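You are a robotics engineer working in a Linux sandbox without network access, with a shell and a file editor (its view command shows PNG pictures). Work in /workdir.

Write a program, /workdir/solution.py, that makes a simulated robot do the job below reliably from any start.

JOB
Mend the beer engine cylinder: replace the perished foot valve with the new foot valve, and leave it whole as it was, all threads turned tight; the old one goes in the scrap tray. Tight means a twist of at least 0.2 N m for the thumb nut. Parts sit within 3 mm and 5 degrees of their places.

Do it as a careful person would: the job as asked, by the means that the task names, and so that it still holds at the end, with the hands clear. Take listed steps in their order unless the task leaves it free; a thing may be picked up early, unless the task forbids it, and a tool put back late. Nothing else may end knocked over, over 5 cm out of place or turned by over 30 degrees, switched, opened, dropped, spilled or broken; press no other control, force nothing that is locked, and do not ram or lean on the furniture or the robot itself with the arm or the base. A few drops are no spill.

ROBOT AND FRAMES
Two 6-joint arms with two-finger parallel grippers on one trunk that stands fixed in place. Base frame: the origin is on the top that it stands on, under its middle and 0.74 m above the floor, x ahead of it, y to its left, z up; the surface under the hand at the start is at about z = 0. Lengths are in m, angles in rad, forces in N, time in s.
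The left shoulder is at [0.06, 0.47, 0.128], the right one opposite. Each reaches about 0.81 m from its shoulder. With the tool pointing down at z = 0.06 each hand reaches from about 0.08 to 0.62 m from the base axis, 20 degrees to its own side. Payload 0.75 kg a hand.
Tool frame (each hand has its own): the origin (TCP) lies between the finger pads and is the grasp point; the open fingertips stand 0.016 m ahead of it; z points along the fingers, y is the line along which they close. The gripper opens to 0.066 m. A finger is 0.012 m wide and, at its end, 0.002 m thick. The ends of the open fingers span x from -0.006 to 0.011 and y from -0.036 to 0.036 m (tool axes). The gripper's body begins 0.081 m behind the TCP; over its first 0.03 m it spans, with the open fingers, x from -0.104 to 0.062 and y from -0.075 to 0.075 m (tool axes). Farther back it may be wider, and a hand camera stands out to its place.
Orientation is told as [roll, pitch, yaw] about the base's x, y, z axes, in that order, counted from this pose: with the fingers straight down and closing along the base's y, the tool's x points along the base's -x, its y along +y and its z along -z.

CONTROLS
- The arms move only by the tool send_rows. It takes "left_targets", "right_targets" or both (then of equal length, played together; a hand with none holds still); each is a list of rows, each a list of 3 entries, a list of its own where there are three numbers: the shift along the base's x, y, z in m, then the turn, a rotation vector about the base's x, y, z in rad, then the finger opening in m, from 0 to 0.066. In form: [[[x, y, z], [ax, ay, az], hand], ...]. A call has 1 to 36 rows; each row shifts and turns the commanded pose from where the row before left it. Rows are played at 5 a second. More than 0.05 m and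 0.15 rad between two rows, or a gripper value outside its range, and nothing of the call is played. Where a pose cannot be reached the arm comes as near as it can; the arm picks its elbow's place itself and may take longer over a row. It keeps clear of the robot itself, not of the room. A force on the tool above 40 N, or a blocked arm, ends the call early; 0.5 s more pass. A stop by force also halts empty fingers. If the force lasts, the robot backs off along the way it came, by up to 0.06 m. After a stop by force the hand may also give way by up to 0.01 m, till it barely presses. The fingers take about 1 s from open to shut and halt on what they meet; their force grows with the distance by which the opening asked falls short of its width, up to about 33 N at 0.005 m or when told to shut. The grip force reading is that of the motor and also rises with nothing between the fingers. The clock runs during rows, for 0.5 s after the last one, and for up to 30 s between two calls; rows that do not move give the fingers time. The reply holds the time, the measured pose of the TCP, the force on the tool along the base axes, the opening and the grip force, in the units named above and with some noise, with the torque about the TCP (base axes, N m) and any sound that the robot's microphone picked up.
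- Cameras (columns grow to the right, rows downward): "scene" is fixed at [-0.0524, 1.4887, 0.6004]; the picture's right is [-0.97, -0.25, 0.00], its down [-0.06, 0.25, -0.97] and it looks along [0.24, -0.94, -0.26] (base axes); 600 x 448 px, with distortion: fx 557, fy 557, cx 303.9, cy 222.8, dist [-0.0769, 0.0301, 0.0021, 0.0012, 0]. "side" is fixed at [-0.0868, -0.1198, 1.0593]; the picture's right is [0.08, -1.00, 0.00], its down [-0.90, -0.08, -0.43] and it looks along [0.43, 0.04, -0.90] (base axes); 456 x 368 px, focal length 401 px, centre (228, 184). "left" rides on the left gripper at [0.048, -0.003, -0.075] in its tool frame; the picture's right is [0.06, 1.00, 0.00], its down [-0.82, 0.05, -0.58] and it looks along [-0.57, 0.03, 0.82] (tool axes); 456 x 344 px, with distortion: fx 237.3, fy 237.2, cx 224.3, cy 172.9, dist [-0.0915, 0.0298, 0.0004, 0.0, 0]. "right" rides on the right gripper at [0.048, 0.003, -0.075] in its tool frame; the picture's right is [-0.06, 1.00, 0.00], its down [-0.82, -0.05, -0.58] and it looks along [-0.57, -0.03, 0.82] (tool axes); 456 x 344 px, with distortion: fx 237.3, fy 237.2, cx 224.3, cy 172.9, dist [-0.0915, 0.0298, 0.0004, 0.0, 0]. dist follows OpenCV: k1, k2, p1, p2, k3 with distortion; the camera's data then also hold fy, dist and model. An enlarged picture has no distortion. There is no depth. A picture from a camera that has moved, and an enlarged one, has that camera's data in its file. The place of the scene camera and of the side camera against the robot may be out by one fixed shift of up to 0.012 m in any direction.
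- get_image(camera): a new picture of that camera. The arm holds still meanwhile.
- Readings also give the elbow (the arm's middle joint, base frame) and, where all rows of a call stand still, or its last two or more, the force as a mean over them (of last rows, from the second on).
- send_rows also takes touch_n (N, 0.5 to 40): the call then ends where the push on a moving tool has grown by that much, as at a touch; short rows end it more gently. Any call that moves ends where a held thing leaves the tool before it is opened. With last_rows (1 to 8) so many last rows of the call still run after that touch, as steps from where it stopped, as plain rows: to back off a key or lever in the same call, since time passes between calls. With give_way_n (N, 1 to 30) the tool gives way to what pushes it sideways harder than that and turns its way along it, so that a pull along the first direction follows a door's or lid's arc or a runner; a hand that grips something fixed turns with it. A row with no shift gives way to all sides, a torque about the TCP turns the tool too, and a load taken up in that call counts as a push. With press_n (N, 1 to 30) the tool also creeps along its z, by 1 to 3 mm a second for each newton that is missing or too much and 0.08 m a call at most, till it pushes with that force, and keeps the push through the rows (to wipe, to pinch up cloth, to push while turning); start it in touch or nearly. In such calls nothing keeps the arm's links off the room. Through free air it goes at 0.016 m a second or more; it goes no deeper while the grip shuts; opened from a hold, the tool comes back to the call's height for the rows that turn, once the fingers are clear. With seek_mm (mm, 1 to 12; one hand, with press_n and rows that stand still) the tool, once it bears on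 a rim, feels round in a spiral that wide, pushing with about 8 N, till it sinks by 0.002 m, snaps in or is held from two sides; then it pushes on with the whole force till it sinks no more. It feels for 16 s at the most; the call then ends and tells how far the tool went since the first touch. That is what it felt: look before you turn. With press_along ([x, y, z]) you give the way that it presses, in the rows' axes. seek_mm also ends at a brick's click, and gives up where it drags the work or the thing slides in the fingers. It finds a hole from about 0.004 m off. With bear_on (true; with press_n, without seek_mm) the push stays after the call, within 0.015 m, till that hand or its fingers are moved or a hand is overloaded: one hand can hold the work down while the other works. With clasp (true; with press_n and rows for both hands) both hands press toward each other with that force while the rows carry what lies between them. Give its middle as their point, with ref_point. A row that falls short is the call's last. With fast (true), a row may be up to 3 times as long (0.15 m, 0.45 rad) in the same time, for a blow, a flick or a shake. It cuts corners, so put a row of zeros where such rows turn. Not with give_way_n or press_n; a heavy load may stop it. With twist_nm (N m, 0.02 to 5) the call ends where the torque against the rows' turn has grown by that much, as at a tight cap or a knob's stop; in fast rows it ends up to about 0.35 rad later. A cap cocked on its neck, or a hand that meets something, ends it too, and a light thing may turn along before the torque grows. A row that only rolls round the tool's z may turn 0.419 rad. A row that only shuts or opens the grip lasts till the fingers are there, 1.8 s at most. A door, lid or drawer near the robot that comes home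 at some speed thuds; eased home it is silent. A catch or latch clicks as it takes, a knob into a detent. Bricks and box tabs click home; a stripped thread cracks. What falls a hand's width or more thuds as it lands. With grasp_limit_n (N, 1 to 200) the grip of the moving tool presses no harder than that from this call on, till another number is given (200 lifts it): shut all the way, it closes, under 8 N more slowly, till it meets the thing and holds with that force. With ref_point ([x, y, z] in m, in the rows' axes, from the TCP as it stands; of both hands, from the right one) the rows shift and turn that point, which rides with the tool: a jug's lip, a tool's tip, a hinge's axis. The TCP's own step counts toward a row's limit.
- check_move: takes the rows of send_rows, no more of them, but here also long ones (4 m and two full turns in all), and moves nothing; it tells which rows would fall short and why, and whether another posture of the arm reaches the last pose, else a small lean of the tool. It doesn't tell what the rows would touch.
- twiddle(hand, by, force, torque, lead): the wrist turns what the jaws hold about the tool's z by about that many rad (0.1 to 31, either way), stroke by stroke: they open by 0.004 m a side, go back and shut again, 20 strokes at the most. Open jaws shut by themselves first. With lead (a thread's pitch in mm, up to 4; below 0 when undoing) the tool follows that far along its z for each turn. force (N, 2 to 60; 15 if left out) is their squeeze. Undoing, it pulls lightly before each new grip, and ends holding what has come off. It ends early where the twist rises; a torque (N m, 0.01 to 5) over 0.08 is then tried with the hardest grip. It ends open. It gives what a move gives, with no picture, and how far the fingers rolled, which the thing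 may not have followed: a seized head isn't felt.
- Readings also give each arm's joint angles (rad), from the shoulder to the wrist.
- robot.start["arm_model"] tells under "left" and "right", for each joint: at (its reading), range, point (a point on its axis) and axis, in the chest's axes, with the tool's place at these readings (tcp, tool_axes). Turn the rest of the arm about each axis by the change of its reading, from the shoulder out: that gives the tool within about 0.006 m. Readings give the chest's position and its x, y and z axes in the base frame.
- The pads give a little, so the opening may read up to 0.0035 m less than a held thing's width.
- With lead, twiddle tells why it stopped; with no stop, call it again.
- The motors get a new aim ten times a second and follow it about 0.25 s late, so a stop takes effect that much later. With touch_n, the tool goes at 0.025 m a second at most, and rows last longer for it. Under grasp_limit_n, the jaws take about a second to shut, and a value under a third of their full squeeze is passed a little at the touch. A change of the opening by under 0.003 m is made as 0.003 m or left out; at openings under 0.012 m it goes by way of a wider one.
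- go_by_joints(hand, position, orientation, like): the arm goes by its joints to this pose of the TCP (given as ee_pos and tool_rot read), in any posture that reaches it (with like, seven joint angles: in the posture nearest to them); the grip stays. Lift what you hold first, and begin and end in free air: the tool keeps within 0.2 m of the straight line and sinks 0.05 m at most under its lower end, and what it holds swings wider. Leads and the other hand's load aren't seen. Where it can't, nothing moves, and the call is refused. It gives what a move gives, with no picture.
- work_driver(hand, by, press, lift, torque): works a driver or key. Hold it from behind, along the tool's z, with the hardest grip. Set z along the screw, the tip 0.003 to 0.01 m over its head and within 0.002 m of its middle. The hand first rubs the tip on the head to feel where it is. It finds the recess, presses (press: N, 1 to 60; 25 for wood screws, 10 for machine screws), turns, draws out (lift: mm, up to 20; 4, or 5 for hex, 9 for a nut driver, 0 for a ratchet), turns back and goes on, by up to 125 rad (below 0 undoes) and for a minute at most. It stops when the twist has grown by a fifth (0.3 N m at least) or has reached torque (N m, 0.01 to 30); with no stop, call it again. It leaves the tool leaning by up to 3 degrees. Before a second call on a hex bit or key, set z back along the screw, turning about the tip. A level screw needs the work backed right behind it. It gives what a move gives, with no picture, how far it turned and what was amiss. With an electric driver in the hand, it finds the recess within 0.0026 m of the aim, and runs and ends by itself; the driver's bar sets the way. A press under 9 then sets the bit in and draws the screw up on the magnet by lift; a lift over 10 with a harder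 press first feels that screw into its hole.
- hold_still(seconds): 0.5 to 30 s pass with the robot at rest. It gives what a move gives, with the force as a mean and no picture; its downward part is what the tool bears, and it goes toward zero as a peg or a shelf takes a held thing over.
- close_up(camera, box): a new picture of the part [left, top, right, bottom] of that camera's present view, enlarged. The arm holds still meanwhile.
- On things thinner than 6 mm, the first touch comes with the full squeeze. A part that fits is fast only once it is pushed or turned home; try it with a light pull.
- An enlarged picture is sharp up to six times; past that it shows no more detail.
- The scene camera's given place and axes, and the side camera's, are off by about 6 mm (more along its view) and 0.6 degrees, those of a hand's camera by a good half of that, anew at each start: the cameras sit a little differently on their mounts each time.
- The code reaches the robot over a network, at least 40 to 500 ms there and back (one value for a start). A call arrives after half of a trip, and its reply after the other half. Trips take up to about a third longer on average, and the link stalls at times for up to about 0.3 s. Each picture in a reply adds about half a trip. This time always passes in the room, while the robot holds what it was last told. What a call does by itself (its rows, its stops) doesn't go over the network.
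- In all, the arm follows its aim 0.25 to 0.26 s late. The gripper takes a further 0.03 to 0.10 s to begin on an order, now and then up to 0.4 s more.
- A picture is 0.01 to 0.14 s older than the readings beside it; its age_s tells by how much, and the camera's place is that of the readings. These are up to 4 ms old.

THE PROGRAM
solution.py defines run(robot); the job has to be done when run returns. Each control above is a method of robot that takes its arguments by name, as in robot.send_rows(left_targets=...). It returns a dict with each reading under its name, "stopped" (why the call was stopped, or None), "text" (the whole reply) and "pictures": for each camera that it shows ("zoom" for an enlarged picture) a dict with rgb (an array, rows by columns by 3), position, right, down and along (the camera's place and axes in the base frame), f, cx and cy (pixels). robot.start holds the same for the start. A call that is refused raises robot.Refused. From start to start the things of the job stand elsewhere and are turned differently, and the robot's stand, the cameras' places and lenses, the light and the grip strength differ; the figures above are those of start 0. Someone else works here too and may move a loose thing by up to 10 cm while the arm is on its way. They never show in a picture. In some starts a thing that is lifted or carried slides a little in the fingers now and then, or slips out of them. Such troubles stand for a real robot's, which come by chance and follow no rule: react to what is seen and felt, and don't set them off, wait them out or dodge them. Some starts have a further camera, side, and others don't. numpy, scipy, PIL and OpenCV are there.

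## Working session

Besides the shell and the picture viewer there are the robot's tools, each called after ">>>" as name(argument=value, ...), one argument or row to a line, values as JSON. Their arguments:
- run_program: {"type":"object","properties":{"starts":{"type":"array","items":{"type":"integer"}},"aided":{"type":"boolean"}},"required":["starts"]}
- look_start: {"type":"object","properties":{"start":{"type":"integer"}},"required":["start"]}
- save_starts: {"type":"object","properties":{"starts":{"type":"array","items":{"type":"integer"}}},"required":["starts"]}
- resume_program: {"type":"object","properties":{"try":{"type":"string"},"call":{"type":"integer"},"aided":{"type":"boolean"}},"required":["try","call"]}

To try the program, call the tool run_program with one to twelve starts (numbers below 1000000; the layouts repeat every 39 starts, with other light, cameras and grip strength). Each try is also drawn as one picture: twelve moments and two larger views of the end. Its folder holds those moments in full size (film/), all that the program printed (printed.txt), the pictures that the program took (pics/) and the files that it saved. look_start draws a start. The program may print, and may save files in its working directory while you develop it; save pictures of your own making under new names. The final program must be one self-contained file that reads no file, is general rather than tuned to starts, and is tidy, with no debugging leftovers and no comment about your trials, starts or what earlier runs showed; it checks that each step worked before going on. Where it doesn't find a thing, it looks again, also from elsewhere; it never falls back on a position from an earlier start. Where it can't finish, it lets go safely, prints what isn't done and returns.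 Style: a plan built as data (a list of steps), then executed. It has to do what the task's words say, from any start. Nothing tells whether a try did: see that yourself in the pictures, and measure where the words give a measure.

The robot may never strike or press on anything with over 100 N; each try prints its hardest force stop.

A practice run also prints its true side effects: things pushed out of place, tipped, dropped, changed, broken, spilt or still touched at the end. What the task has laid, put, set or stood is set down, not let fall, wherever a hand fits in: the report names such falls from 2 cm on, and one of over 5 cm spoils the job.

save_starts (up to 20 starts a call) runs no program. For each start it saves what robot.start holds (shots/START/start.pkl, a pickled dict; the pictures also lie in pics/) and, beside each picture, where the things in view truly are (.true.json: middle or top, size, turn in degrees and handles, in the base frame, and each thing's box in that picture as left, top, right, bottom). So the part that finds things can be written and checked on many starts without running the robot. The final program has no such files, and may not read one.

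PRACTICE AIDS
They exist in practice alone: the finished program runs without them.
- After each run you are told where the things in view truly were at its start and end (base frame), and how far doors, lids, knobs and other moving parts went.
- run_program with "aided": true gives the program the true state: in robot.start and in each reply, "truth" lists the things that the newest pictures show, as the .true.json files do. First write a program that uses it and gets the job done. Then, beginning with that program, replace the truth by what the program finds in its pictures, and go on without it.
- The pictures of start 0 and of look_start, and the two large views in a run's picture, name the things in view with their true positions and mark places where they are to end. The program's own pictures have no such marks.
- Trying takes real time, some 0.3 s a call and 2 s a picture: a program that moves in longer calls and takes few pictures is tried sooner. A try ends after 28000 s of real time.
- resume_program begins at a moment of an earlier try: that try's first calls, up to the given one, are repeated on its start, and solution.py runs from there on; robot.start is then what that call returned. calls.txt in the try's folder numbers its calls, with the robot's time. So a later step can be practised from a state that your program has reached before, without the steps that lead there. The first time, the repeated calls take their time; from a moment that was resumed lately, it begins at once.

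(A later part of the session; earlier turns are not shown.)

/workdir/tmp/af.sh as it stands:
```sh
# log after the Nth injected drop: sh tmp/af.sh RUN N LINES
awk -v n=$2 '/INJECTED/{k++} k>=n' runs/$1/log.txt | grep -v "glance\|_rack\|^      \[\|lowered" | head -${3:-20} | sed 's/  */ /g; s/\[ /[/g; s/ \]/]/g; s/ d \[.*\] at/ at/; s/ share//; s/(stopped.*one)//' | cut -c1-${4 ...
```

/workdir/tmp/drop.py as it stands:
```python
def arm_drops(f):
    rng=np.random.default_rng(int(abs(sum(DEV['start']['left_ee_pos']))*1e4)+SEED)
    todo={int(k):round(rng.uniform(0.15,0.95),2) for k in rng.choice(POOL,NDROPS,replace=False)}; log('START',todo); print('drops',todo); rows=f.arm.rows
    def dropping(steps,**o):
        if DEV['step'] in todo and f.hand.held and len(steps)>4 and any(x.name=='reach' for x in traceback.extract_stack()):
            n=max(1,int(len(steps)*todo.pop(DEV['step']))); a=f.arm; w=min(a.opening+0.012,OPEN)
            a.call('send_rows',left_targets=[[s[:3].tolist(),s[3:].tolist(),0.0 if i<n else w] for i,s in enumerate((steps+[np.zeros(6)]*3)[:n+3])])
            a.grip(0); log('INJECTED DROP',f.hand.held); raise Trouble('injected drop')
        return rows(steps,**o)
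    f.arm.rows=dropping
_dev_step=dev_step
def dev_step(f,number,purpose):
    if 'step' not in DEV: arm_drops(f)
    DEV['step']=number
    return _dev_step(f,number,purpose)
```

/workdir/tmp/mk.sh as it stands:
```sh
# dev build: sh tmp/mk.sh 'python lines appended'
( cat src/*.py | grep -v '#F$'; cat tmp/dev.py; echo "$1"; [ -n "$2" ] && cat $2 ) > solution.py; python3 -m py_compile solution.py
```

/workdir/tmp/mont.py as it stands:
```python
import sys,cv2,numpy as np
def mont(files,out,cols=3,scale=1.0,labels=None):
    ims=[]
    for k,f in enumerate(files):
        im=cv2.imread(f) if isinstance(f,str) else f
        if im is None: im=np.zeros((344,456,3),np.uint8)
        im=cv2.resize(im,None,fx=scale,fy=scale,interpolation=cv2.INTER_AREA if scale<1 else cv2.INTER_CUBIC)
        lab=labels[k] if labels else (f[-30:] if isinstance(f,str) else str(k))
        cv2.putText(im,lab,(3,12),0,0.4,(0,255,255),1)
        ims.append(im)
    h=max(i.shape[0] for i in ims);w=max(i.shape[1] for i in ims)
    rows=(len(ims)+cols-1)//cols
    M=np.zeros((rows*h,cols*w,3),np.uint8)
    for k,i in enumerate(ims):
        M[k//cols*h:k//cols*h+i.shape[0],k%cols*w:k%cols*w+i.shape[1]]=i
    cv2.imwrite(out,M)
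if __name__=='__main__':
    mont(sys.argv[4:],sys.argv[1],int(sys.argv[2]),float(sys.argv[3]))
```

>>> resume_program(
  try="051_start412",
  call=717,
  aided=true,
)

```text
start 412: the program ran to its end; ended at 1194 s after 88 calls; force stops 0; side effects: none; picture: runs/052_start412/film.png
truly, at the start (base frame, m): foot valve middle [0.263, 0.333, 0.017], turned -117.0 degrees; valve cage middle [0.241, 0.198, 0.047], turned -87.0 degrees; steel barrel middle [0.241, 0.198, 0.097], turned -87.0 degrees; piston middle [0.241, 0.198, 0.136], turned -87.0 degrees; top cover middle [0.241, 0.198, 0.165], turned -87.0 degrees; thumb nut middle [0.238, 0.248, 0.172], turned -87.0 degrees; thumb nut middle [0.243, 0.149, 0.172], turned -87.0 degrees; scrap tray top [0.31, -0.014, 0.004], turned -70.0 degrees; tasting glass middle [0.324, -0.604, 0.035], turned 93.0 degrees; tasting glass middle [0.236, -0.608, 0.035], turned 93.0 degrees; tasting glass middle [0.412, -0.6, 0.035], turned 93.0 degrees; red miniature middle [0.415, -0.685, 0.053], turned -87.0 degrees; valve spindle middle [0.333, -0.198, 0.043], turned 93.0 degrees; coil spring middle [0.275, -0.2, 0.037], turned 93.0 degrees; leaflet middle [0.582, -0.307, 0.133], turned -87.0 degrees; blue miniature middle [0.418, -0.751, 0.053], turned -87.0 degrees
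truly, at the end (base frame, m): foot valve middle [0.241, 0.198, 0.035], turned 155.0 degrees; valve cage middle [0.24, 0.198, 0.047], turned -88.0 degrees; steel barrel middle [0.241, 0.199, 0.097], turned -88.0 degrees; top cover middle [0.241, 0.198, 0.165], turned -88.0 degrees; thumb nut middle [0.238, 0.248, 0.172], turned 13.0 degrees; thumb nut middle [0.243, 0.149, 0.172], turned -73.0 degrees; perished foot valve middle [0.309, -0.014, 0.021], turned -97.0 degrees; scrap tray top [0.31, -0.014, 0.004], turned -70.0 degrees; scrap tray middle [0.31, -0.014, 0.013], turned -70.0 degrees; tasting glass middle [0.324, -0.604, 0.035], turned 93.0 degrees; sealing ring middle [0.273, -0.142, 0.033], turned 93.0 degrees; tasting glass middle [0.236, -0.608, 0.035], turned 93.0 degrees; leaflet middle [0.569, 0.202, 0.133], turned -87.0 degrees; tasting glass middle [0.412, -0.6, 0.035], turned 93.0 degrees; measure badge middle [0.331, -0.142, 0.022], turned -87.0 degrees; red miniature middle [0.415, -0.685, 0.053], turned -87.0 degrees
left nut free [0.07, 0.04, 0.04, 0.03] Tz,yaw [(-0.04, 25.0), (0.03, 25.0), (0.07, 25.0), (-0.05, 25.0), (-0.04, 25.0), (0.18, 26.0), (0.26, 25.0), (0.33, 24.0), (0.38, 23.0), (0.37, 22.0), (0.38, 20.0), (0.39, 19.0), (0.39, 17.0), (0.37, 15.0), (0.42, 13.0)]
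right nut free [0.03, 0.06, 0.04, 0.02] Tz,yaw [(0.03, -67.0), (0.3, -67.0), (0.4, -67.0), (0.47, -68.0), (0.55, -68.0), (0.58, -69.0), (0.53, -69.0), (0.56, -70.0), (0.55, -70.0), (0.56, -70.0), (0.5, -71.0), (0.53, -71.0), (0.53, -72.0), (0.51, -72.0), (0.51, -73.0)]
```

```bash
cd /workdir && grep -h SOUND runs/*/log.txt | sort | uniq -c; sh tmp/mk.sh 'LAST=99; SEED=11; POOL=list(range(4,16)); NDROPS=2' tmp/drop.py
```

```text
     31    SOUND heard: thud
```

>>> run_program(
  starts=[2,3,6,8,9,12,14,20,25,26,31,35],
)

```text
start 2: the program ran to its end; ended at 1677 s after 671 calls; force stops 0; side effects: none; picture: runs/053_start2/film.png
truly, at the start (base frame, m): foot valve middle [0.392, 0.24, 0.017], turned -17.0 degrees; valve cage middle [0.284, 0.203, 0.047], turned -87.0 degrees; steel barrel middle [0.284, 0.203, 0.097], turned -87.0 degrees; piston middle [0.284, 0.203, 0.136], turned -87.0 degrees; top cover middle [0.284, 0.203, 0.165], turned -87.0 degrees; thumb nut middle [0.282, 0.253, 0.172], turned -87.0 degrees; thumb nut middle [0.286, 0.153, 0.172], turned -87.0 degrees; scrap tray top [0.207, 0.06, 0.004], turned 148.0 degrees; tasting glass middle [0.279, -0.603, 0.035], turned 93.0 degrees; tasting glass middle [0.367, -0.599, 0.035], turned 93.0 degrees; tasting glass middle [0.455, -0.595, 0.035], turned 93.0 degrees; leaflet middle [0.556, 0.182, 0.133], turned -88.0 degrees; red miniature middle [0.458, -0.68, 0.053], turned -87.0 degrees; coil spring middle [0.318, -0.196, 0.037], turned 93.0 degrees; valve spindle middle [0.376, -0.193, 0.043], turned 93.0 degrees; scrap tray middle [0.207, 0.06, 0.013], turned 148.0 degrees
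truly, at the end (base frame, m): foot valve middle [0.392, 0.24, 0.017], turned -17.0 degrees; valve cage middle [0.284, 0.202, 0.047], turned -86.0 degrees; steel barrel middle [0.281, 0.275, 0.092], turned -65.0 degrees; piston middle [0.346, 0.417, 0.076], turned -42.0 degrees; top cover middle [0.025, 0.171, 0.016], turned -132.0 degrees; thumb nut middle [0.144, 0.198, 0.007], turned 151.0 degrees; thumb nut middle [0.279, 0.379, 0.007], turned -114.0 degrees; scrap tray top [0.207, 0.06, 0.004], turned 148.0 degrees; tasting glass middle [0.279, -0.603, 0.035], turned 93.0 degrees; tasting glass middle [0.367, -0.599, 0.035], turned 93.0 degrees; tasting glass middle [0.455, -0.595, 0.035], turned 93.0 degrees; red miniature middle [0.458, -0.68, 0.053], turned -87.0 degrees; coil spring middle [0.318, -0.196, 0.037], turned 93.0 degrees; valve spindle middle [0.376, -0.193, 0.043], turned 93.0 degrees; leaflet middle [0.556, 0.182, 0.133], turned -88.0 degrees; blue miniature middle [0.461, -0.746, 0.053], turned -87.0 degrees
drops {9: 0.51, 6: 0.27}
Trouble while trying to take off the barrel: injected drop
Trouble while trying to take off the barrel: the fingers did not get the barrel
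Trouble while trying to take off the barrel: the fingers did not get the barrel
Trouble while trying to take off the barrel: the fingers did not get the barrel
Trouble while trying to take off the barrel: the arm was stopped (stopped in row 17 (left hand): the arm was blocked; the commanded pose is now the measured one)
Trouble while trying to take off the barrel: the arm was stopped (stopped in row 19 (left hand): the arm was blocked; the commanded pose is now the measured one)
Trouble while trying to take off the barrel: the fingers did not get the barrel
Trouble while trying to take off the barrel: the arm was stopped (stopped in row 18 (left hand): the arm was blocked (forearm on something outside); the commanded pose is now the measured one)
Not done: take off the barrel; take out the valve cage; put the perished valve in the scrap tray; fit the new valve; put back the valve cage; put back the barrel; put back the piston; put back the cover; run the left nut down; run the right nut down; tighten the nuts; make sure that the cylinder is whole; make sure that the perished valve is in the scrap tray; take the hand clear

start 3: the program ran to its end; ended at 1577 s after 946 calls; force stops 0; side effects: none; picture: runs/053_start3/film.png
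truly, at the start (base frame, m): foot valve middle [0.226, 0.297, 0.017], turned 22.0 degrees; steel barrel middle [0.295, 0.186, 0.097], turned -84.0 degrees; piston middle [0.295, 0.186, 0.136], turned -84.0 degrees; top cover middle [0.295, 0.186, 0.165], turned -84.0 degrees; thumb nut middle [0.29, 0.236, 0.172], turned -84.0 degrees; thumb nut middle [0.3, 0.136, 0.172], turned -84.0 degrees; scrap tray top [0.375, 0.03, 0.004], turned -129.0 degrees; tasting glass middle [0.342, -0.619, 0.035], turned 96.0 degrees; tasting glass middle [0.43, -0.609, 0.035], turned 96.0 degrees; tasting glass middle [0.517, -0.6, 0.035], turned 96.0 degrees; coil spring middle [0.355, -0.21, 0.037], turned 96.0 degrees; valve spindle middle [0.413, -0.204, 0.043], turned 96.0 degrees; red miniature middle [0.525, -0.684, 0.053], turned -84.0 degrees; leaflet middle [0.591, 0.177, 0.133], turned -87.0 degrees; sealing ring middle [0.349, -0.152, 0.033], turned 96.0 degrees
truly, at the end (base frame, m): foot valve middle [0.295, 0.186, 0.035], turned 53.0 degrees; valve cage middle [0.296, 0.185, 0.047], turned -84.0 degrees; steel barrel middle [0.296, 0.186, 0.097], turned -84.0 degrees; piston middle [0.296, 0.186, 0.136], turned -90.0 degrees; top cover middle [0.295, 0.187, 0.165], turned -84.0 degrees; thumb nut middle [0.29, 0.236, 0.172], turned -69.0 degrees; thumb nut middle [0.3, 0.136, 0.172], turned 63.0 degrees; perished foot valve middle [0.378, 0.021, 0.016], turned 152.0 degrees; scrap tray top [0.376, 0.03, 0.004], turned -129.0 degrees; tasting glass middle [0.342, -0.619, 0.035], turned 96.0 degrees; tasting glass middle [0.43, -0.609, 0.035], turned 96.0 degrees; tasting glass middle [0.517, -0.6, 0.035], turned 96.0 degrees; coil spring middle [0.355,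 -0.21, 0.037], turned 96.0 degrees; valve spindle middle [0.413, -0.204, 0.043], turned 96.0 degrees; red miniature middle [0.525, -0.684, 0.053], turned -84.0 degrees; sealing ring middle [0.349, -0.152, 0.033], turned 96.0 degrees
drops {8: 0.22, 5: 0.42}
Trouble while trying to take out the piston: injected drop
Trouble while trying to put the perished valve in the scrap tray: injected drop
The cylinder is whole again with its new valve, and the old one is in the scrap tray.

start 6: the program ran to its end; ended at 1176 s after 819 calls; force stops 0; side effects: none; picture: runs/053_start6/film.png
truly, at the start (base frame, m): foot valve middle [0.463, 0.183, 0.017], turned 37.0 degrees; steel barrel middle [0.301, 0.167, 0.097], turned -97.0 degrees; piston middle [0.301, 0.167, 0.136], turned -97.0 degrees; top cover middle [0.301, 0.167, 0.165], turned -97.0 degrees; thumb nut middle [0.307, 0.217, 0.172], turned -97.0 degrees; thumb nut middle [0.295, 0.118, 0.172], turned -97.0 degrees; scrap tray top [0.31, -0.036, 0.004], turned -127.0 degrees; leaflet middle [0.557, -0.387, 0.133], turned -97.0 degrees; tasting glass middle [0.342, -0.648, 0.035], turned 83.0 degrees; valve spindle middle [0.329, -0.239, 0.043], turned 83.0 degrees; coil spring middle [0.271, -0.232, 0.037], turned 83.0 degrees; measure badge middle [0.335, -0.183, 0.022], turned -97.0 degrees; sealing ring middle [0.278, -0.174, 0.033], turned 83.0 degrees; leaflet middle [0.618, 0.13, 0.133], turned -97.0 degrees; scrap tray middle [0.31, -0.036, 0.013], turned -127.0 degrees
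truly, at the end (base frame, m): foot valve middle [0.302, 0.168, 0.035], turned 11.0 degrees; steel barrel middle [0.3, 0.168, 0.097], turned -96.0 degrees; piston middle [0.301, 0.168, 0.136], turned -96.0 degrees; top cover middle [0.301, 0.168, 0.165], turned -97.0 degrees; thumb nut middle [0.307, 0.217, 0.172], turned 21.0 degrees; thumb nut middle [0.295, 0.118, 0.172], turned -25.0 degrees; perished foot valve middle [0.31, -0.035, 0.021], turned -96.0 degrees; scrap tray top [0.31, -0.036, 0.004], turned -127.0 degrees; leaflet middle [0.557, -0.387, 0.133], turned -97.0 degrees; tasting glass middle [0.342, -0.648, 0.035], turned 83.0 degrees; valve spindle middle [0.329, -0.239, 0.043], turned 83.0 degrees; coil spring middle [0.271, -0.232, 0.037], turned 83.0 degrees; measure badge middle [0.335, -0.183, 0.022], turned -97.0 degrees; sealing ring middle [0.278, -0.174, 0.033], turned 83.0 degrees
drops {4: 0.92, 13: 0.48}
Trouble while trying to take off the cover: injected drop
Trouble while trying to put back the cover: injected drop
The cylinder is whole again with its new valve, and the old one is in the scrap tray.

start 8: the program ran to its end; ended at 807 s after 374 calls; force stops 0; side effects: none; picture: runs/053_start8/film.png
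truly, at the start (base frame, m): foot valve middle [0.355, 0.034, 0.017], turned 20.0 degrees; valve cage middle [0.264, 0.191, 0.047], turned -87.0 degrees; steel barrel middle [0.264, 0.191, 0.097], turned -87.0 degrees; piston middle [0.264, 0.191, 0.136], turned -87.0 degrees; top cover middle [0.264, 0.191, 0.165], turned -87.0 degrees; thumb nut middle [0.261, 0.241, 0.172], turned -87.0 degrees; thumb nut middle [0.266, 0.141, 0.172], turned -87.0 degrees; scrap tray top [0.379, 0.253, 0.004], turned 154.0 degrees; tasting glass middle [0.35, -0.611, 0.035], turned 93.0 degrees; tasting glass middle [0.262, -0.615, 0.035], turned 93.0 degrees; tasting glass middle [0.438, -0.607, 0.035], turned 93.0 degrees; scrap tray middle [0.379, 0.253, 0.013], turned 154.0 degrees; red miniature middle [0.441, -0.691, 0.053], turned -87.0 degrees; coil spring middle [0.3, -0.208, 0.037], turned 93.0 degrees; valve spindle middle [0.358, -0.205, 0.043], turned 93.0 degrees; leaflet middle [0.57, 0.202, 0.133], turned -86.0 degrees
truly, at the end (base frame, m): foot valve middle [0.355, 0.034, 0.017], turned 20.0 degrees; valve cage middle [0.264, 0.191, 0.047], turned -87.0 degrees; steel barrel middle [0.264, 0.191, 0.098], turned -87.0 degrees; piston middle [0.264, 0.191, 0.136], turned -87.0 degrees; top cover middle [0.235, 0.075, 0.02], turned 41.0 degrees; thumb nut middle [0.123, 0.186, 0.007], turned 145.0 degrees; thumb nut middle [0.047, 0.182, 0.007], turned 149.0 degrees; scrap tray top [0.379, 0.253, 0.004], turned 154.0 degrees; tasting glass middle [0.35, -0.611, 0.035], turned 93.0 degrees; tasting glass middle [0.262, -0.615, 0.035], turned 93.0 degrees; scrap tray middle [0.379, 0.253, 0.013], turned 154.0 degrees; tasting glass middle [0.438, -0.607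, 0.035], turned 93.0 degrees; red miniature middle [0.441, -0.691, 0.053], turned -87.0 degrees; coil spring middle [0.3, -0.208, 0.037], turned 93.0 degrees; valve spindle middle [0.358, -0.205, 0.043], turned 93.0 degrees; leaflet middle [0.57, 0.202, 0.133], turned -86.0 degrees
drops {6: 0.54, 8: 0.5}
Trouble while trying to take off the right nut: the right nut has swung in the fingers
Trouble while trying to take off the cover: the arm was stopped (stopped in row 9 (left hand): the held thing left the tool; the commanded pose is now the measured one)
Trouble while trying to take off the cover: the cover was not found
Trouble while trying to take off the cover: dev: no more searching
Trouble while trying to take off the cover: dev: no more searching
Trouble while trying to take off the cover: dev: no more searching
Trouble while trying to take off the cover: dev: no more searching
Trouble while trying to take off the cover: dev: no more searching
Trouble while trying to take off the cover: dev: no more searching
Not done: take off the cover; take out the piston; take off the barrel; take out the valve cage; put the perished valve in the scrap tray; fit the new valve; put back the valve cage; put back the barrel; put back the piston; put back the cover; run the left nut down; run the right nut down; tighten the nuts; make sure that the cylinder is whole; make sure that the perished valve is in the scrap tray; take the hand clear

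start 9: the program ran to its end; ended at 1166 s after 798 calls; force stops 0; side effects: none; picture: runs/053_start9/film.png
truly, at the start (base frame, m): foot valve middle [0.293, 0.328, 0.017], turned -32.0 degrees; steel barrel middle [0.265, 0.183, 0.097], turned -92.0 degrees; piston middle [0.265, 0.183, 0.136], turned -92.0 degrees; top cover middle [0.265, 0.183, 0.165], turned -92.0 degrees; thumb nut middle [0.267, 0.233, 0.172], turned -92.0 degrees; thumb nut middle [0.264, 0.133, 0.172], turned -92.0 degrees; scrap tray top [0.348, 0.036, 0.004], turned -67.0 degrees; tasting glass middle [0.286, -0.624, 0.035], turned 88.0 degrees; tasting glass middle [0.374, -0.627, 0.035], turned 88.0 degrees; tasting glass middle [0.198, -0.621, 0.035], turned 88.0 degrees; red miniature middle [0.37, -0.711, 0.053], turned -92.0 degrees; leaflet middle [0.566, -0.348, 0.133], turned -92.0 degrees; valve spindle middle [0.327, -0.22, 0.043], turned 88.0 degrees; coil spring middle [0.269, -0.218, 0.037], turned 88.0 degrees; blue miniature middle [0.368, -0.777, 0.053], turned -92.0 degrees; sealing ring middle [0.271, -0.16, 0.033], turned 88.0 degrees
truly, at the end (base frame, m): foot valve middle [0.265, 0.183, 0.035], turned -31.0 degrees; valve cage middle [0.265, 0.182, 0.047], turned -104.0 degrees; steel barrel middle [0.264, 0.182, 0.097], turned -121.0 degrees; piston middle [0.265, 0.183, 0.136], turned -92.0 degrees; top cover middle [0.265, 0.183, 0.165], turned -92.0 degrees; thumb nut middle [0.267, 0.233, 0.172], turned 155.0 degrees; thumb nut middle [0.264, 0.133, 0.172], turned -6.0 degrees; perished foot valve middle [0.351, 0.034, 0.021], turned -179.0 degrees; scrap tray top [0.348, 0.036, 0.004], turned -67.0 degrees; tasting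 glass middle [0.286, -0.624, 0.035], turned 88.0 degrees; tasting glass middle [0.374, -0.627, 0.035], turned 88.0 degrees; tasting glass middle [0.198, -0.621, 0.035], turned 88.0 degrees; red miniature middle [0.37, -0.711, 0.053], turned -92.0 degrees; leaflet middle [0.566, -0.348, 0.133], turned -92.0 degrees; valve spindle middle [0.327, -0.22, 0.043], turned 88.0 degrees; coil spring middle [0.269, -0.218, 0.037], turned 88.0 degrees
drops {10: 0.48, 11: 0.18}
Trouble while trying to put back the valve cage: injected drop
Trouble while trying to put back the barrel: injected drop
Trouble while trying to tighten the nuts: the arm was stopped (stopped in row 19 (left hand): the held thing left the tool; the commanded pose is now the measured one)
The cylinder is whole again with its new valve, and the old one is in the scrap tray.

start 12: the program ran to its end; ended at 1469 s after 956 calls; force stops 0; side effects: none; picture: runs/053_start12/film.png
truly, at the start (base frame, m): foot valve middle [0.198, 0.271, 0.017], turned 145.0 degrees; valve cage middle [0.286, 0.2, 0.047], turned -85.0 degrees; steel barrel middle [0.286, 0.2, 0.097], turned -85.0 degrees; piston middle [0.286, 0.2, 0.136], turned -85.0 degrees; top cover middle [0.286, 0.2, 0.165], turned -85.0 degrees; thumb nut middle [0.282, 0.249, 0.172], turned -85.0 degrees; thumb nut middle [0.291, 0.15, 0.172], turned -85.0 degrees; scrap tray top [0.404, 0.285, 0.004], turned 115.0 degrees; tasting glass middle [0.319, -0.606, 0.035], turned 95.0 degrees; tasting glass middle [0.407, -0.598, 0.035], turned 95.0 degrees; tasting glass middle [0.494, -0.59, 0.035], turned 95.0 degrees; scrap tray middle [0.404, 0.285, 0.013], turned 115.0 degrees; red miniature middle [0.501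, -0.675, 0.053], turned -85.0 degrees; coil spring middle [0.339, -0.197, 0.037], turned 95.0 degrees; valve spindle middle [0.397, -0.192, 0.043], turned 95.0 degrees; leaflet middle [0.584, 0.235, 0.133], turned -86.0 degrees
truly, at the end (base frame, m): foot valve middle [0.287, 0.2, 0.035], turned 141.0 degrees; valve cage middle [0.286, 0.2, 0.047], turned -89.0 degrees; steel barrel middle [0.286, 0.2, 0.097], turned -86.0 degrees; piston middle [0.285, 0.2, 0.136], turned -85.0 degrees; top cover middle [0.286, 0.2, 0.165], turned 95.0 degrees; thumb nut middle [0.282, 0.249, 0.172], turned -138.0 degrees; thumb nut middle [0.291, 0.15, 0.172], turned 63.0 degrees; perished foot valve middle [0.376, 0.293, 0.018], turned 130.0 degrees; scrap tray top [0.405, 0.284, 0.004], turned 115.0 degrees; tasting glass middle [0.319, -0.606, 0.035], turned 95.0 degrees; scrap tray middle [0.405, 0.284, 0.013], turned 115.0 degrees; tasting glass middle [0.407, -0.598, 0.035], turned 95.0 degrees; tasting glass middle [0.494, -0.59, 0.035], turned 95.0 degrees; red miniature middle [0.501, -0.675, 0.053], turned -85.0 degrees; coil spring middle [0.339, -0.197, 0.037], turned 95.0 degrees; leaflet middle [0.584, 0.235, 0.133], turned -86.0 degrees
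drops {13: 0.46, 14: 0.88}
Trouble while trying to put back the cover: injected drop
Trouble while trying to run the left nut down: injected drop
The cylinder is whole again with its new valve, and the old one is in the scrap tray.

start 14: the program ran to its end; ended at 570 s after 323 calls; force stops 6, the hardest at 111 N; side effects: none; picture: runs/053_start14/film.png
truly, at the start (base frame, m): foot valve middle [0.399, 0.034, 0.017], turned -66.0 degrees; valve cage middle [0.305, 0.166, 0.047], turned -90.0 degrees; steel barrel middle [0.305, 0.166, 0.097], turned -90.0 degrees; piston middle [0.305, 0.166, 0.136], turned -90.0 degrees; top cover middle [0.305, 0.166, 0.165], turned -90.0 degrees; thumb nut middle [0.305, 0.216, 0.172], turned -90.0 degrees; thumb nut middle [0.304, 0.116, 0.172], turned -90.0 degrees; scrap tray top [0.381, -0.061, 0.004], turned -89.0 degrees; tasting glass middle [0.262, -0.638, 0.035], turned 90.0 degrees; tasting glass middle [0.35, -0.639, 0.035], turned 90.0 degrees; tasting glass middle [0.438, -0.639, 0.035], turned 90.0 degrees; coil spring middle [0.32, -0.234, 0.037], turned 90.0 degrees; valve spindle middle [0.378, -0.234, 0.043], turned 90.0 degrees; red miniature middle [0.437, -0.724, 0.053], turned -90.0 degrees; leaflet middle [0.622, -0.354, 0.133], turned -90.0 degrees; sealing ring middle [0.321, -0.176, 0.033], turned 90.0 degrees
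truly, at the end (base frame, m): foot valve middle [0.399, 0.034, 0.017], turned -66.0 degrees; valve cage middle [0.303, 0.167, 0.047], turned -90.0 degrees; steel barrel middle [0.095, 0.025, 0.058], turned -26.0 degrees; piston middle [0.445, 0.247, 0.076], turned -60.0 degrees; top cover middle [0.305, 0.36, 0.016], turned -60.0 degrees; thumb nut middle [0.164, 0.166, 0.007], turned 145.0 degrees; thumb nut middle [0.162, 0.099, 0.007], turned -164.0 degrees; scrap tray top [0.381, -0.061, 0.004], turned -89.0 degrees; tasting glass middle [0.262, -0.638, 0.035], turned 90.0 degrees; tasting glass middle [0.35, -0.639, 0.035], turned 90.0 degrees; tasting glass middle [0.438, -0.639, 0.035], turned 90.0 degrees; coil spring middle [0.32, -0.234, 0.037], turned 90.0 degrees; valve spindle middle [0.378, -0.234, 0.043], turned 90.0 degrees; red miniature middle [0.437, -0.724, 0.053], turned -90.0 degrees; leaflet middle [0.622, -0.354, 0.133], turned -90.0 degrees; sealing ring middle [0.321, -0.176, 0.033], turned 90.0 degrees
drops {6: 0.26, 12: 0.84}
Trouble while trying to take off the barrel: injected drop
Trouble while trying to take off the barrel: the hand has no room at the barrel
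Trouble while trying to take off the barrel: the arm was stopped (stopped in row 12 (left hand): the force on the tool passed its limit at 111 N (the readings are from after the stop); the commanded pose is now the measured one)
Trouble while trying to take off the barrel: the arm was stopped (stopped in row 4 (left hand): the force on the tool passed its limit at 48 N (the readings are from after the stop); the commanded pose is now the measured one)
Trouble while trying to take off the barrel: the arm was stopped (stopped in row 3 (left hand): the force on the tool passed its limit at 40 N (the readings are from after the stop); the commanded pose is now the measured one)
Trouble while trying to take off the barrel: the arm was stopped (stopped in row 3 (left hand): the force on the tool passed its limit at 60 N (the readings are from after the stop); the commanded pose is now the measured one)
Trouble while trying to take off the barrel: the arm was stopped (stopped in row 12 (left hand): the force on the tool passed its limit at 71 N (the readings are from after the stop); the commanded pose is now the measured one)
Trouble while trying to take off the barrel: the arm was stopped (stopped in row 12 (left hand): the force on the tool passed its limit at 68 N (the readings are from after the stop); the commanded pose is now the measured one)
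Not done: take off the barrel; take out the valve cage; put the perished valve in the scrap tray; fit the new valve; put back the valve cage; put back the barrel; put back the piston; put back the cover; run the left nut down; run the right nut down; tighten the nuts; make sure that the cylinder is whole; make sure that the perished valve is in the scrap tray; take the hand clear

start 20: the program ran to its end; ended at 1221 s after 948 calls; force stops 0; side effects: none; picture: runs/053_start20/film.png
truly, at the start (base frame, m): foot valve middle [0.115, 0.221, 0.017], turned 137.0 degrees; valve cage middle [0.215, 0.168, 0.047], turned -85.0 degrees; steel barrel middle [0.215, 0.168, 0.097], turned -85.0 degrees; piston middle [0.215, 0.168, 0.136], turned -85.0 degrees; top cover middle [0.215, 0.168, 0.165], turned -85.0 degrees; thumb nut middle [0.21, 0.218, 0.172], turned -85.0 degrees; thumb nut middle [0.22, 0.119, 0.172], turned -85.0 degrees; scrap tray top [0.329, -0.001, 0.004], turned -106.0 degrees; tasting glass middle [0.337, -0.629, 0.035], turned 95.0 degrees; tasting glass middle [0.249, -0.637, 0.035], turned 95.0 degrees; tasting glass middle [0.424, -0.621, 0.035], turned 95.0 degrees; valve spindle middle [0.326, -0.223, 0.043], turned 95.0 degrees; coil spring middle [0.269, -0.228, 0.037], turned 95.0 degrees; red miniature middle [0.431, -0.705, 0.053], turned -85.0 degrees; leaflet middle [0.514, 0.237, 0.133], turned -86.0 degrees; leaflet middle [0.58, -0.32, 0.133], turned -85.0 degrees
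truly, at the end (base frame, m): foot valve middle [0.215, 0.169, 0.035], turned 139.0 degrees; valve cage middle [0.215, 0.168, 0.047], turned -63.0 degrees; steel barrel middle [0.215, 0.167, 0.097], turned -85.0 degrees; piston middle [0.215, 0.167, 0.136], turned -85.0 degrees; top cover middle [0.215, 0.168, 0.165], turned -84.0 degrees; thumb nut middle [0.21, 0.218, 0.172], turned 122.0 degrees; thumb nut middle [0.22, 0.119, 0.172], turned 69.0 degrees; perished foot valve middle [0.33, -0.002, 0.021], turned -93.0 degrees; scrap tray top [0.329, -0.001, 0.004], turned -106.0 degrees; tasting glass middle [0.337, -0.629, 0.035], turned 95.0 degrees; tasting glass middle [0.249, -0.637, 0.035], turned 95.0 degrees; tasting glass middle [0.424, -0.621, 0.035], turned 95.0 degrees; leaflet middle [0.514, 0.237, 0.133], turned -86.0 degrees; valve spindle middle [0.326, -0.223, 0.043], turned 95.0 degrees; coil spring middle [0.269, -0.228, 0.037], turned 95.0 degrees; red miniature middle [0.431, -0.705, 0.053], turned -85.0 degrees
drops {15: 0.22, 10: 0.62}
Trouble while trying to take off the left nut: the arm was stopped (stopped in row 1 (left hand): the held thing left the tool; the commanded pose is now the measured one)
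Trouble while trying to take off the left nut: the arm was stopped (stopped in row 8 (left hand): the held thing left the tool; the commanded pose is now the measured one)
Trouble while trying to put back the valve cage: injected drop
Trouble while trying to put back the piston: the piston does not sit in its place
Trouble while trying to run the right nut down: injected drop
Trouble while trying to run the right nut down: the fingers did not get the right nut
The cylinder is whole again with its new valve, and the old one is in the scrap tray.

start 25: the program ran to its end; ended at 1533 s after 927 calls; force stops 0; side effects: none; picture: runs/053_start25/film.png
truly, at the start (base frame, m): foot valve middle [0.055, 0.124, 0.017], turned -80.0 degrees; steel barrel middle [0.219, 0.177, 0.097], turned -87.0 degrees; piston middle [0.219, 0.177, 0.136], turned -87.0 degrees; top cover middle [0.219, 0.177, 0.165], turned -87.0 degrees; thumb nut middle [0.217, 0.227, 0.172], turned -87.0 degrees; thumb nut middle [0.221, 0.127, 0.172], turned -87.0 degrees; scrap tray top [0.364, -0.011, 0.004], turned -77.0 degrees; tasting glass middle [0.302, -0.625, 0.035], turned 93.0 degrees; tasting glass middle [0.39, -0.621, 0.035], turned 93.0 degrees; tasting glass middle [0.214, -0.629, 0.035], turned 93.0 degrees; red miniature middle [0.393, -0.706, 0.053], turned -87.0 degrees; leaflet middle [0.56, -0.328, 0.133], turned -87.0 degrees; valve spindle middle [0.311, -0.219, 0.043], turned 93.0 degrees; coil spring middle [0.253, -0.222, 0.037], turned 93.0 degrees; leaflet middle [0.519, 0.189, 0.133], turned -88.0 degrees; blue miniature middle [0.396, -0.772, 0.053], turned -87.0 degrees
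truly, at the end (base frame, m): foot valve middle [0.22, 0.177, 0.035], turned -82.0 degrees; valve cage middle [0.22, 0.177, 0.047], turned -88.0 degrees; steel barrel middle [0.219, 0.178, 0.097], turned 10.0 degrees; piston middle [0.219, 0.178, 0.136], turned -87.0 degrees; top cover middle [0.219, 0.178, 0.165], turned -87.0 degrees; thumb nut middle [0.217, 0.227, 0.172], turned -135.0 degrees; thumb nut middle [0.221, 0.127, 0.172], turned -23.0 degrees; perished foot valve middle [0.364, -0.012, 0.021], turned -60.0 degrees; scrap tray top [0.364, -0.011, 0.004], turned -77.0 degrees; tasting glass middle [0.302, -0.625, 0.035], turned 93.0 degrees; tasting glass middle [0.39, -0.621, 0.035], turned 93.0 degrees; tasting glass middle [0.214, -0.629, 0.035], turned 93.0 degrees; red miniature middle [0.393, -0.706, 0.053], turned -87.0 degrees; leaflet middle [0.519, 0.189, 0.133], turned -88.0 degrees; leaflet middle [0.56, -0.328, 0.133], turned -87.0 degrees; valve spindle middle [0.311, -0.219, 0.043], turned 93.0 degrees
drops {14: 0.78, 11: 0.39}
Trouble while trying to put back the barrel: the arm was stopped (stopped in row 3 (left hand): the held thing left the tool; the commanded pose is now the measured one)
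Trouble while trying to put back the barrel: injected drop
Trouble while trying to run the left nut down: injected drop
The cylinder is whole again with its new valve, and the old one is in the scrap tray.

start 26: the program ran to its end; ended at 1737 s after 1041 calls; force stops 0; side effects: none; picture: runs/053_start26/film.png
truly, at the start (base frame, m): foot valve middle [0.197, 0.189, 0.017], turned -139.0 degrees; valve cage middle [0.311, 0.172, 0.047], turned -96.0 degrees; steel barrel middle [0.311, 0.172, 0.097], turned -96.0 degrees; piston middle [0.311, 0.172, 0.136], turned -96.0 degrees; top cover middle [0.311, 0.172, 0.165], turned -96.0 degrees; thumb nut middle [0.316, 0.222, 0.172], turned -96.0 degrees; thumb nut middle [0.305, 0.123, 0.172], turned -96.0 degrees; scrap tray top [0.435, 0.222, 0.004], turned -170.0 degrees; tasting glass middle [0.269, -0.633, 0.035], turned 84.0 degrees; tasting glass middle [0.356, -0.643, 0.035], turned 84.0 degrees; tasting glass middle [0.181, -0.623, 0.035], turned 84.0 degrees; leaflet middle [0.57, -0.38, 0.133], turned -96.0 degrees; valve spindle middle [0.341, -0.234, 0.043], turned 84.0 degrees; coil spring middle [0.283, -0.227, 0.037], turned 84.0 degrees; red miniature middle [0.346, -0.727, 0.053], turned -96.0 degrees; sealing ring middle [0.29, -0.169, 0.033], turned 84.0 degrees
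truly, at the end (base frame, m): foot valve middle [0.311, 0.172, 0.035], turned -140.0 degrees; valve cage middle [0.311, 0.172, 0.047], turned -144.0 degrees; steel barrel middle [0.311, 0.173, 0.097], turned 148.0 degrees; piston middle [0.311, 0.173, 0.136], turned -96.0 degrees; top cover middle [0.311, 0.173, 0.165], turned -96.0 degrees; thumb nut middle [0.316, 0.222, 0.172], turned -31.0 degrees; thumb nut middle [0.305, 0.123, 0.172], turned -133.0 degrees; perished foot valve middle [0.435, 0.223, 0.021], turned -97.0 degrees; scrap tray top [0.434, 0.222, 0.004], turned -170.0 degrees; tasting glass middle [0.269, -0.633, 0.035], turned 84.0 degrees; tasting glass middle [0.356, -0.643, 0.035], turned 84.0 degrees; tasting glass middle [0.181, -0.623, 0.035], turned 84.0 degrees; leaflet middle [0.57, -0.38, 0.133], turned -96.0 degrees; valve spindle middle [0.341, -0.234, 0.043], turned 84.0 degrees; coil spring middle [0.283, -0.227, 0.037], turned 84.0 degrees; scrap tray middle [0.434, 0.222, 0.013], turned -170.0 degrees
drops {10: 0.29, 6: 0.66}
Trouble while trying to take off the barrel: injected drop
Trouble while trying to put back the valve cage: injected drop
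Trouble while trying to run the left nut down: the hand has no room at the left nut
The cylinder is whole again with its new valve, and the old one is in the scrap tray.

start 31: the program ran to its end; ended at 1222 s after 789 calls; force stops 0; side effects: none; picture: runs/053_start31/film.png
truly, at the start (base frame, m): foot valve middle [0.315, 0.052, 0.017], turned 6.0 degrees; steel barrel middle [0.282, 0.214, 0.097], turned -83.0 degrees; piston middle [0.282, 0.214, 0.136], turned -83.0 degrees; top cover middle [0.282, 0.214, 0.165], turned -83.0 degrees; thumb nut middle [0.276, 0.263, 0.172], turned -83.0 degrees; thumb nut middle [0.288, 0.164, 0.172], turned -83.0 degrees; scrap tray top [0.465, 0.013, 0.004], turned -116.0 degrees; tasting glass middle [0.337, -0.59, 0.035], turned 97.0 degrees; tasting glass middle [0.424, -0.58, 0.035], turned 97.0 degrees; tasting glass middle [0.512, -0.57, 0.035], turned 97.0 degrees; red miniature middle [0.521, -0.654, 0.053], turned -83.0 degrees; coil spring middle [0.346, -0.181, 0.037], turned 97.0 degrees; valve spindle middle [0.403, -0.175, 0.043], turned 97.0 degrees; leaflet middle [0.583, 0.33, 0.133], turned -87.0 degrees; blue miniature middle [0.528, -0.72, 0.053], turned -83.0 degrees
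truly, at the end (base frame, m): foot valve middle [0.282, 0.214, 0.035], turned 8.0 degrees; valve cage middle [0.281, 0.215, 0.047], turned -130.0 degrees; steel barrel middle [0.281, 0.215, 0.097], turned -83.0 degrees; piston middle [0.281, 0.215, 0.136], turned -156.0 degrees; top cover middle [0.281, 0.214, 0.165], turned -83.0 degrees; thumb nut middle [0.276, 0.263, 0.172], turned -19.0 degrees; thumb nut middle [0.288, 0.164, 0.172], turned -22.0 degrees; perished foot valve middle [0.47, 0.047, 0.022], turned 83.0 degrees; scrap tray top [0.463, 0.009, 0.004], turned -116.0 degrees; tasting glass middle [0.337, -0.59, 0.035], turned 97.0 degrees; tasting glass middle [0.424, -0.58, 0.035], turned 97.0 degrees; tasting glass middle [0.512, -0.57, 0.035], turned 97.0 degrees; leaflet middle [0.583, 0.33, 0.133], turned -87.0 degrees; red miniature middle [0.521, -0.654, 0.053], turned -83.0 degrees; coil spring middle [0.346, -0.181, 0.037], turned 97.0 degrees; valve spindle middle [0.403, -0.175, 0.043], turned 97.0 degrees
drops {7: 0.51, 5: 0.56}
Trouble while trying to take out the piston: injected drop
Trouble while trying to take out the valve cage: injected drop
Trouble while trying to tighten the nuts: the arm was stopped (stopped in row 18 (left hand): the held thing left the tool; the commanded pose is now the measured one)
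The cylinder is whole again with its new valve, and the old one is in the scrap tray.

start 35: the program ran to its end; ended at 1378 s after 864 calls; force stops 0; side effects: none; picture: runs/053_start35/film.png
truly, at the start (base frame, m): foot valve middle [0.158, 0.286, 0.017], turned 107.0 degrees; steel barrel middle [0.279, 0.226, 0.097], turned -88.0 degrees; piston middle [0.279, 0.226, 0.136], turned -88.0 degrees; top cover middle [0.279, 0.226, 0.165], turned -88.0 degrees; thumb nut middle [0.277, 0.276, 0.172], turned -88.0 degrees; thumb nut middle [0.281, 0.176, 0.172], turned -88.0 degrees; scrap tray top [0.225, 0.048, 0.004], turned -172.0 degrees; tasting glass middle [0.265, -0.58, 0.035], turned 92.0 degrees; tasting glass middle [0.353, -0.577, 0.035], turned 92.0 degrees; leaflet middle [0.563, 0.342, 0.133], turned -84.0 degrees; tasting glass middle [0.441, -0.574, 0.035], turned 92.0 degrees; coil spring middle [0.309, -0.174, 0.037], turned 92.0 degrees; valve spindle middle [0.367, -0.172, 0.043], turned 92.0 degrees; leaflet middle [0.615, -0.284, 0.133], turned -88.0 degrees
truly, at the end (base frame, m): foot valve middle [0.278, 0.225, 0.035], turned 178.0 degrees; valve cage middle [0.279, 0.227, 0.047], turned -88.0 degrees; steel barrel middle [0.279, 0.226, 0.097], turned -10.0 degrees; piston middle [0.279, 0.226, 0.136], turned -88.0 degrees; top cover middle [0.279, 0.226, 0.165], turned -88.0 degrees; thumb nut middle [0.277, 0.276, 0.172], turned 27.0 degrees; thumb nut middle [0.281, 0.176, 0.172], turned -180.0 degrees; perished foot valve middle [0.236, 0.044, 0.018], turned -150.0 degrees; scrap tray top [0.265, 0.029, 0.004], turned -171.0 degrees; tasting glass middle [0.265, -0.58, 0.035], turned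 92.0 degrees; tasting glass middle [0.353, -0.577, 0.035], turned 92.0 degrees; tasting glass middle [0.441, -0.574, 0.035], turned 92.0 degrees; leaflet middle [0.563, 0.342, 0.133], turned -84.0 degrees; coil spring middle [0.309, -0.174, 0.037], turned 92.0 degrees; valve spindle middle [0.367, -0.172, 0.043], turned 92.0 degrees; leaflet middle [0.615, -0.284, 0.133], turned -88.0 degrees
drops {6: 0.66, 11: 0.62}
Trouble while trying to take off the barrel: injected drop
Trouble while trying to put back the barrel: injected drop
The cylinder is whole again with its new valve, and the old one is in the scrap tray.
```

```bash
cd /workdir; sh tmp/af.sh 053_start14 1 26 170; grep TROUBLE runs/053_start14/log.txt | sed 's/(stopped.*one)//' | cut -c1-220 | tail -6
```

```text
INJECTED DROP barrel
TROUBLE injected drop t 368.5 call 243 at [-87.3 -66.5 234.2] ['park:1824', 'put_by:1759', 'set_down:1732', 'travel:1322', 'reach:1318', 'go:968', 'dropping:2205']
 DROPPED barrel [-86.7 -66. 133.3]
 find barrel
 [049_barrel] 0.18/0.17 n 99 at [-121.4 -69.3 27.3] tilt 85.2 yaw -143.9
 [050_barrel] 0.24/0.22 n 181 at [101.1 -280.7 29.] tilt 86.5 yaw -154.8
 [051_barrel] 0.36/0.29 n 172 at [5.2 -417.1 35.1] tilt 88.0 yaw 89.3
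 [052_barrel] 0.27/0.24 n 162 at [42.1 -250. 48.4] tilt 88.2 yaw -120.9
 [054_barrel] 0.41/0.37 n 103 at [-62.5 -47. 44.8] tilt 79.4 yaw -0.3
 [055_barrel] 0.18/0.16 n 188 at [-140.2 -85.4 25.5] tilt 85.2 yaw 61.6
 [056_barrel] 0.62/0.54 n 175 at [204.2 -199.1 42.6] tilt 90.1 yaw -72.5
 [058_barrel] 0.51/0.35 n 235 at [232.2 -203.4 67.7] tilt 91.1 yaw -97.8
 choose room 0.012 clutter 0.00 yaw 82.7 lean [-43.8 -14.3] at [231. -131.6 72.2]
 choose room 0.012 clutter 0.00 yaw 82.7 lean [-43.8 -14.3] at [231. -131.6 72.2]
 [064_barrel] 0.44/0.06 n 161 at [233.5 -201. 62.6] tilt 92.7 yaw -93.8
 find barrel
 [065_barrel] 0.53/0.33 n 133 at [252.1 -214.7 49.7] tilt 91.8 yaw -89.8
 [066_barrel] 0.37/0.25 n 138 at [251.8 -166.3 38.7] tilt 88.7 yaw -94.7
 [067_barrel] 0.22/0.17 n 102 at [126.9 -377.5 36.8] tilt 94.4 yaw -73.0
 [068_barrel] 0.47/0.32 n 146 at [250.7 -165.8 40.3] tilt 92.9 yaw -91.0
 [070_barrel] 0.43/0.26 n 90 at [441. 248.7 22.] tilt 83.8 yaw 100.9
 [071_barrel] 0.50/0.48 n 109 at [415.3 282.3 41.1] tilt 95.4 yaw 100.9
TROUBLE the hand has no room at the barrel t 453.7 call 278 at [295.3 242.8 199.6] ['park:1820', 'stand_up:1809', 'take_anyhow:1801', 'take:1695']
 choose room 0.028 clutter 0.00 yaw 30.0 lean [-15. -26.] at [416.6 288.3 86.3]
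 via [79.2 269. 63.]
 STOP stopped in row 12 (left hand): the force on the tool passed its limit at 111 N (the readings are from after the stop); the commanded pose is now the measured one
TROUBLE the arm was stopped  t 486.0 call 290 at [371.9 278.6 103.1] ['park:1820', 'stand_up:1809', 'take_anyhow:1800', 'slide_out:1783', 'travel:1322', 'reach:1318', 'go:968', 'dropping:2206', 'rows:901']
TROUBLE the arm was stopped  t 489.1 call 292 at [358.  276.6 111.8] ['park:1820', 'stand_up:1808', 'clear_place:1642', '<genexpr>:1377', 'stand_off:1373', 'reach:1318', 'go:968', 'dropping:2206', 'rows:901']
TROUBLE the arm was stopped  t 490.7 call 293 at [348.5 274.5 116.8] ['recover:2059', 'free_hand:2053', 'rise:1274', 'plumb:978', 'go:968', 'dropping:2206', 'rows:901']
TROUBLE the arm was stopped  t 492.2 call 294 at [337.8 271.6 123.9] ['recover:2059', 'free_hand:2053', 'rise:1274', 'plumb:978', 'go:968', 'dropping:2206', 'rows:901']
TROUBLE the arm was stopped  t 532.4 call 311 at [347.5 277.3 124.5] ['park:1820', 'stand_up:1809', 'take_anyhow:1800', 'slide_out:1783', 'travel:1322', 'reach:1318', 'go:968', 'dropping:2206', 'rows:901']
TROUBLE the arm was stopped  t 565.0 call 321 at [347.4 277.  125.2] ['park:1820', 'stand_up:1809', 'take_anyhow:1800', 'slide_out:1783', 'travel:1322', 'reach:1318', 'go:968', 'dropping:2206', 'rows:901']
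```

View /workdir/runs/053_start14/film.png

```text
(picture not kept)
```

```bash
cd /workdir && sed -n '/^def likely_poses/,$p' src/b_view.py; sed -n '/def off_tint/,/def covered/p' src/b_view.py; sh tmp/af.sh 053_start2 1 16 150; python3 tmp/mont.py tmp/m.png 2 0.9 runs/053_start14/053_glance.jpg runs/053_start14/057_glance.jpg $(ls runs/053_start8/*glance.jpg | tail -34 | head -1) $(ls runs/053_start2/*glance.jpg | tail -3 | head -1)
```

```text
def likely_poses(view, camera, mask, shown, kind, places, keep, hope=lambda places: 1.0):
    """The few places and ways of resting for which a thing's marks best cover a patch of the mask, where it is shown."""
    patch, back, shown = kind.patch or kind.radius, inv(camera), shown.astype(np.float32)
    size = patch * view.f[0] / np.linalg.norm(camera[:3, 3] - places.mean(0))
    mask = cv2.GaussianBlur(mask * shown, (0, 0), 1.2)
    merit = mask - (0.6 * cv2.GaussianBlur(mask, (0, 0), size) if kind.beside is None else 0)
    near = cv2.dilate(merit, np.ones((int(size) + 3,) * 2))
    places = places[sample(near, view.project(apply(back, places + UP * kind.marks[:, 2].mean()))) > 0.15]
    if not len(places):
        return []

    def mean_of(image, points, rest):
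        sums = sample(np.dstack([image * shown, shown]), view.project(apply(back, places[:, None] + apply(rest, points))))
        return sums[..., 0].mean(1) / (0.15 + 0.85 * sums[..., 1].mean(1))

    scores = np.array([mean_of(merit, kind.marks, rest) - (0 if kind.beside is None else mean_of(mask, kind.beside, rest))
                       for rest in kind.rests])
    best, out = scores.max(0) * hope(places), []
    while len(out) < keep and best.max() > 0.04:
        k = best.argmax()
        out.append(pose(places[k]) @ kind.rests[scores[:, k].argmax()])
        best[np.linalg.norm(places - places[k], axis=1) < min(1.5 * patch, 0.04)] = 0
    return out


    def off_tint(self, wood):
        """How far each pixel's tint is from the wood's; above 1 it is plainly another."""
        return np.linalg.norm(self.tint - wood, axis=-1) / 0.17

    def likeness(self, wood, tint):
        """How much each pixel has this tint over the wood's; with no tint, how little it looks like wood or shadow."""
        if tint is not None:
            return np.exp(-((self.tint - wood - tint) ** 2).sum(-1) / (0.33 * np.hypot(*tint)) ** 2).astype(np.float32)
        sharp = np.linalg.norm(self.slope(1.0), axis=-1) / 0.13
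        odd = np.clip(self.off_tint(wood), sharp, cv2.dilate(sharp, np.ones((25, 25))))
        return (odd ** 4 / (1 + odd ** 4)).astype(np.float32)

    def tinted(self, wood, tint):
        """A coarse picture of how far each pixel has gone from the wood's tint to this one."""
        level = np.clip((self.tint - wood) @ tint / np.dot(tint, tint), 0.15, 0.6)
        view = copy(self)
        view.rgb = np.dstack([60 + 200 * cv2.resize(level, None, fx=0.375, fy=0.375, interpolation=cv2.INTER_AREA)] * 3)
        view.height, view.width = view.rgb.shape[:2]
        view.f, view.centre, view.slopes = self.f * 0.375, self.centre * 0.375, {}
        return view

    def covered(self, bodies):
INJECTED DROP barrel
TROUBLE injected drop t 379.3 call 229 at [12.5 154.7 272.8] ['park:1824', 'put_by:1759', 'set_down:1732', 'travel:1322', 'reach:1318', 'go:968', 'dro
 DROPPED barrel [12.1 156.4 171.8]
 find barrel
 [046_barrel] 0.22/0.19 n 122 at [9.6 154.1 23.5] tilt 85.9 yaw -14.5
 [047_barrel] 0.25/0.21 n 79 at [370.5 165.4 34.4] tilt 88.7 yaw 147.7
 [048_barrel] 0.30/0.22 n 99 at [130.1 182.2 35.7] tilt 90.8 yaw 165.2
 [049_barrel] 0.50/0.47 n 74 at [151.4 -123. 36.1] tilt 82.6 yaw 123.4
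 [051_barrel] 0.09/0.05 n 227 at [151.6 -125. 40.6] tilt 85.2 yaw 127.5
 [052_barrel] 0.13/0.12 n 326 at [154.5 -123.4 38.5] tilt 84.7 yaw 113.1
 [053_barrel] 0.09/0.06 n 273 at [151.5 -124.6 35.5] tilt 80.8 yaw 126.2
 [054_barrel] 0.09/0.06 n 234 at [148.6 -123.2 42.1] tilt 83.3 yaw 124.7
 [055_barrel] 0.25/0.24 n 107 at [6.9 159. 26.1] tilt 85.4 yaw -132.6
 [056_barrel] 0.66/0.38 n 73 at [-19.9 387.5 26.2] tilt 81.1 yaw -11.3
 [057_barrel] 0.54/0.39 n 100 at [161.3 418.6 51.8] tilt 96.2 yaw -12.5
 [058_barrel] 0.37/0.33 n 147 at [125.5 371.3 35.7] tilt 90.5 yaw -123.1
```

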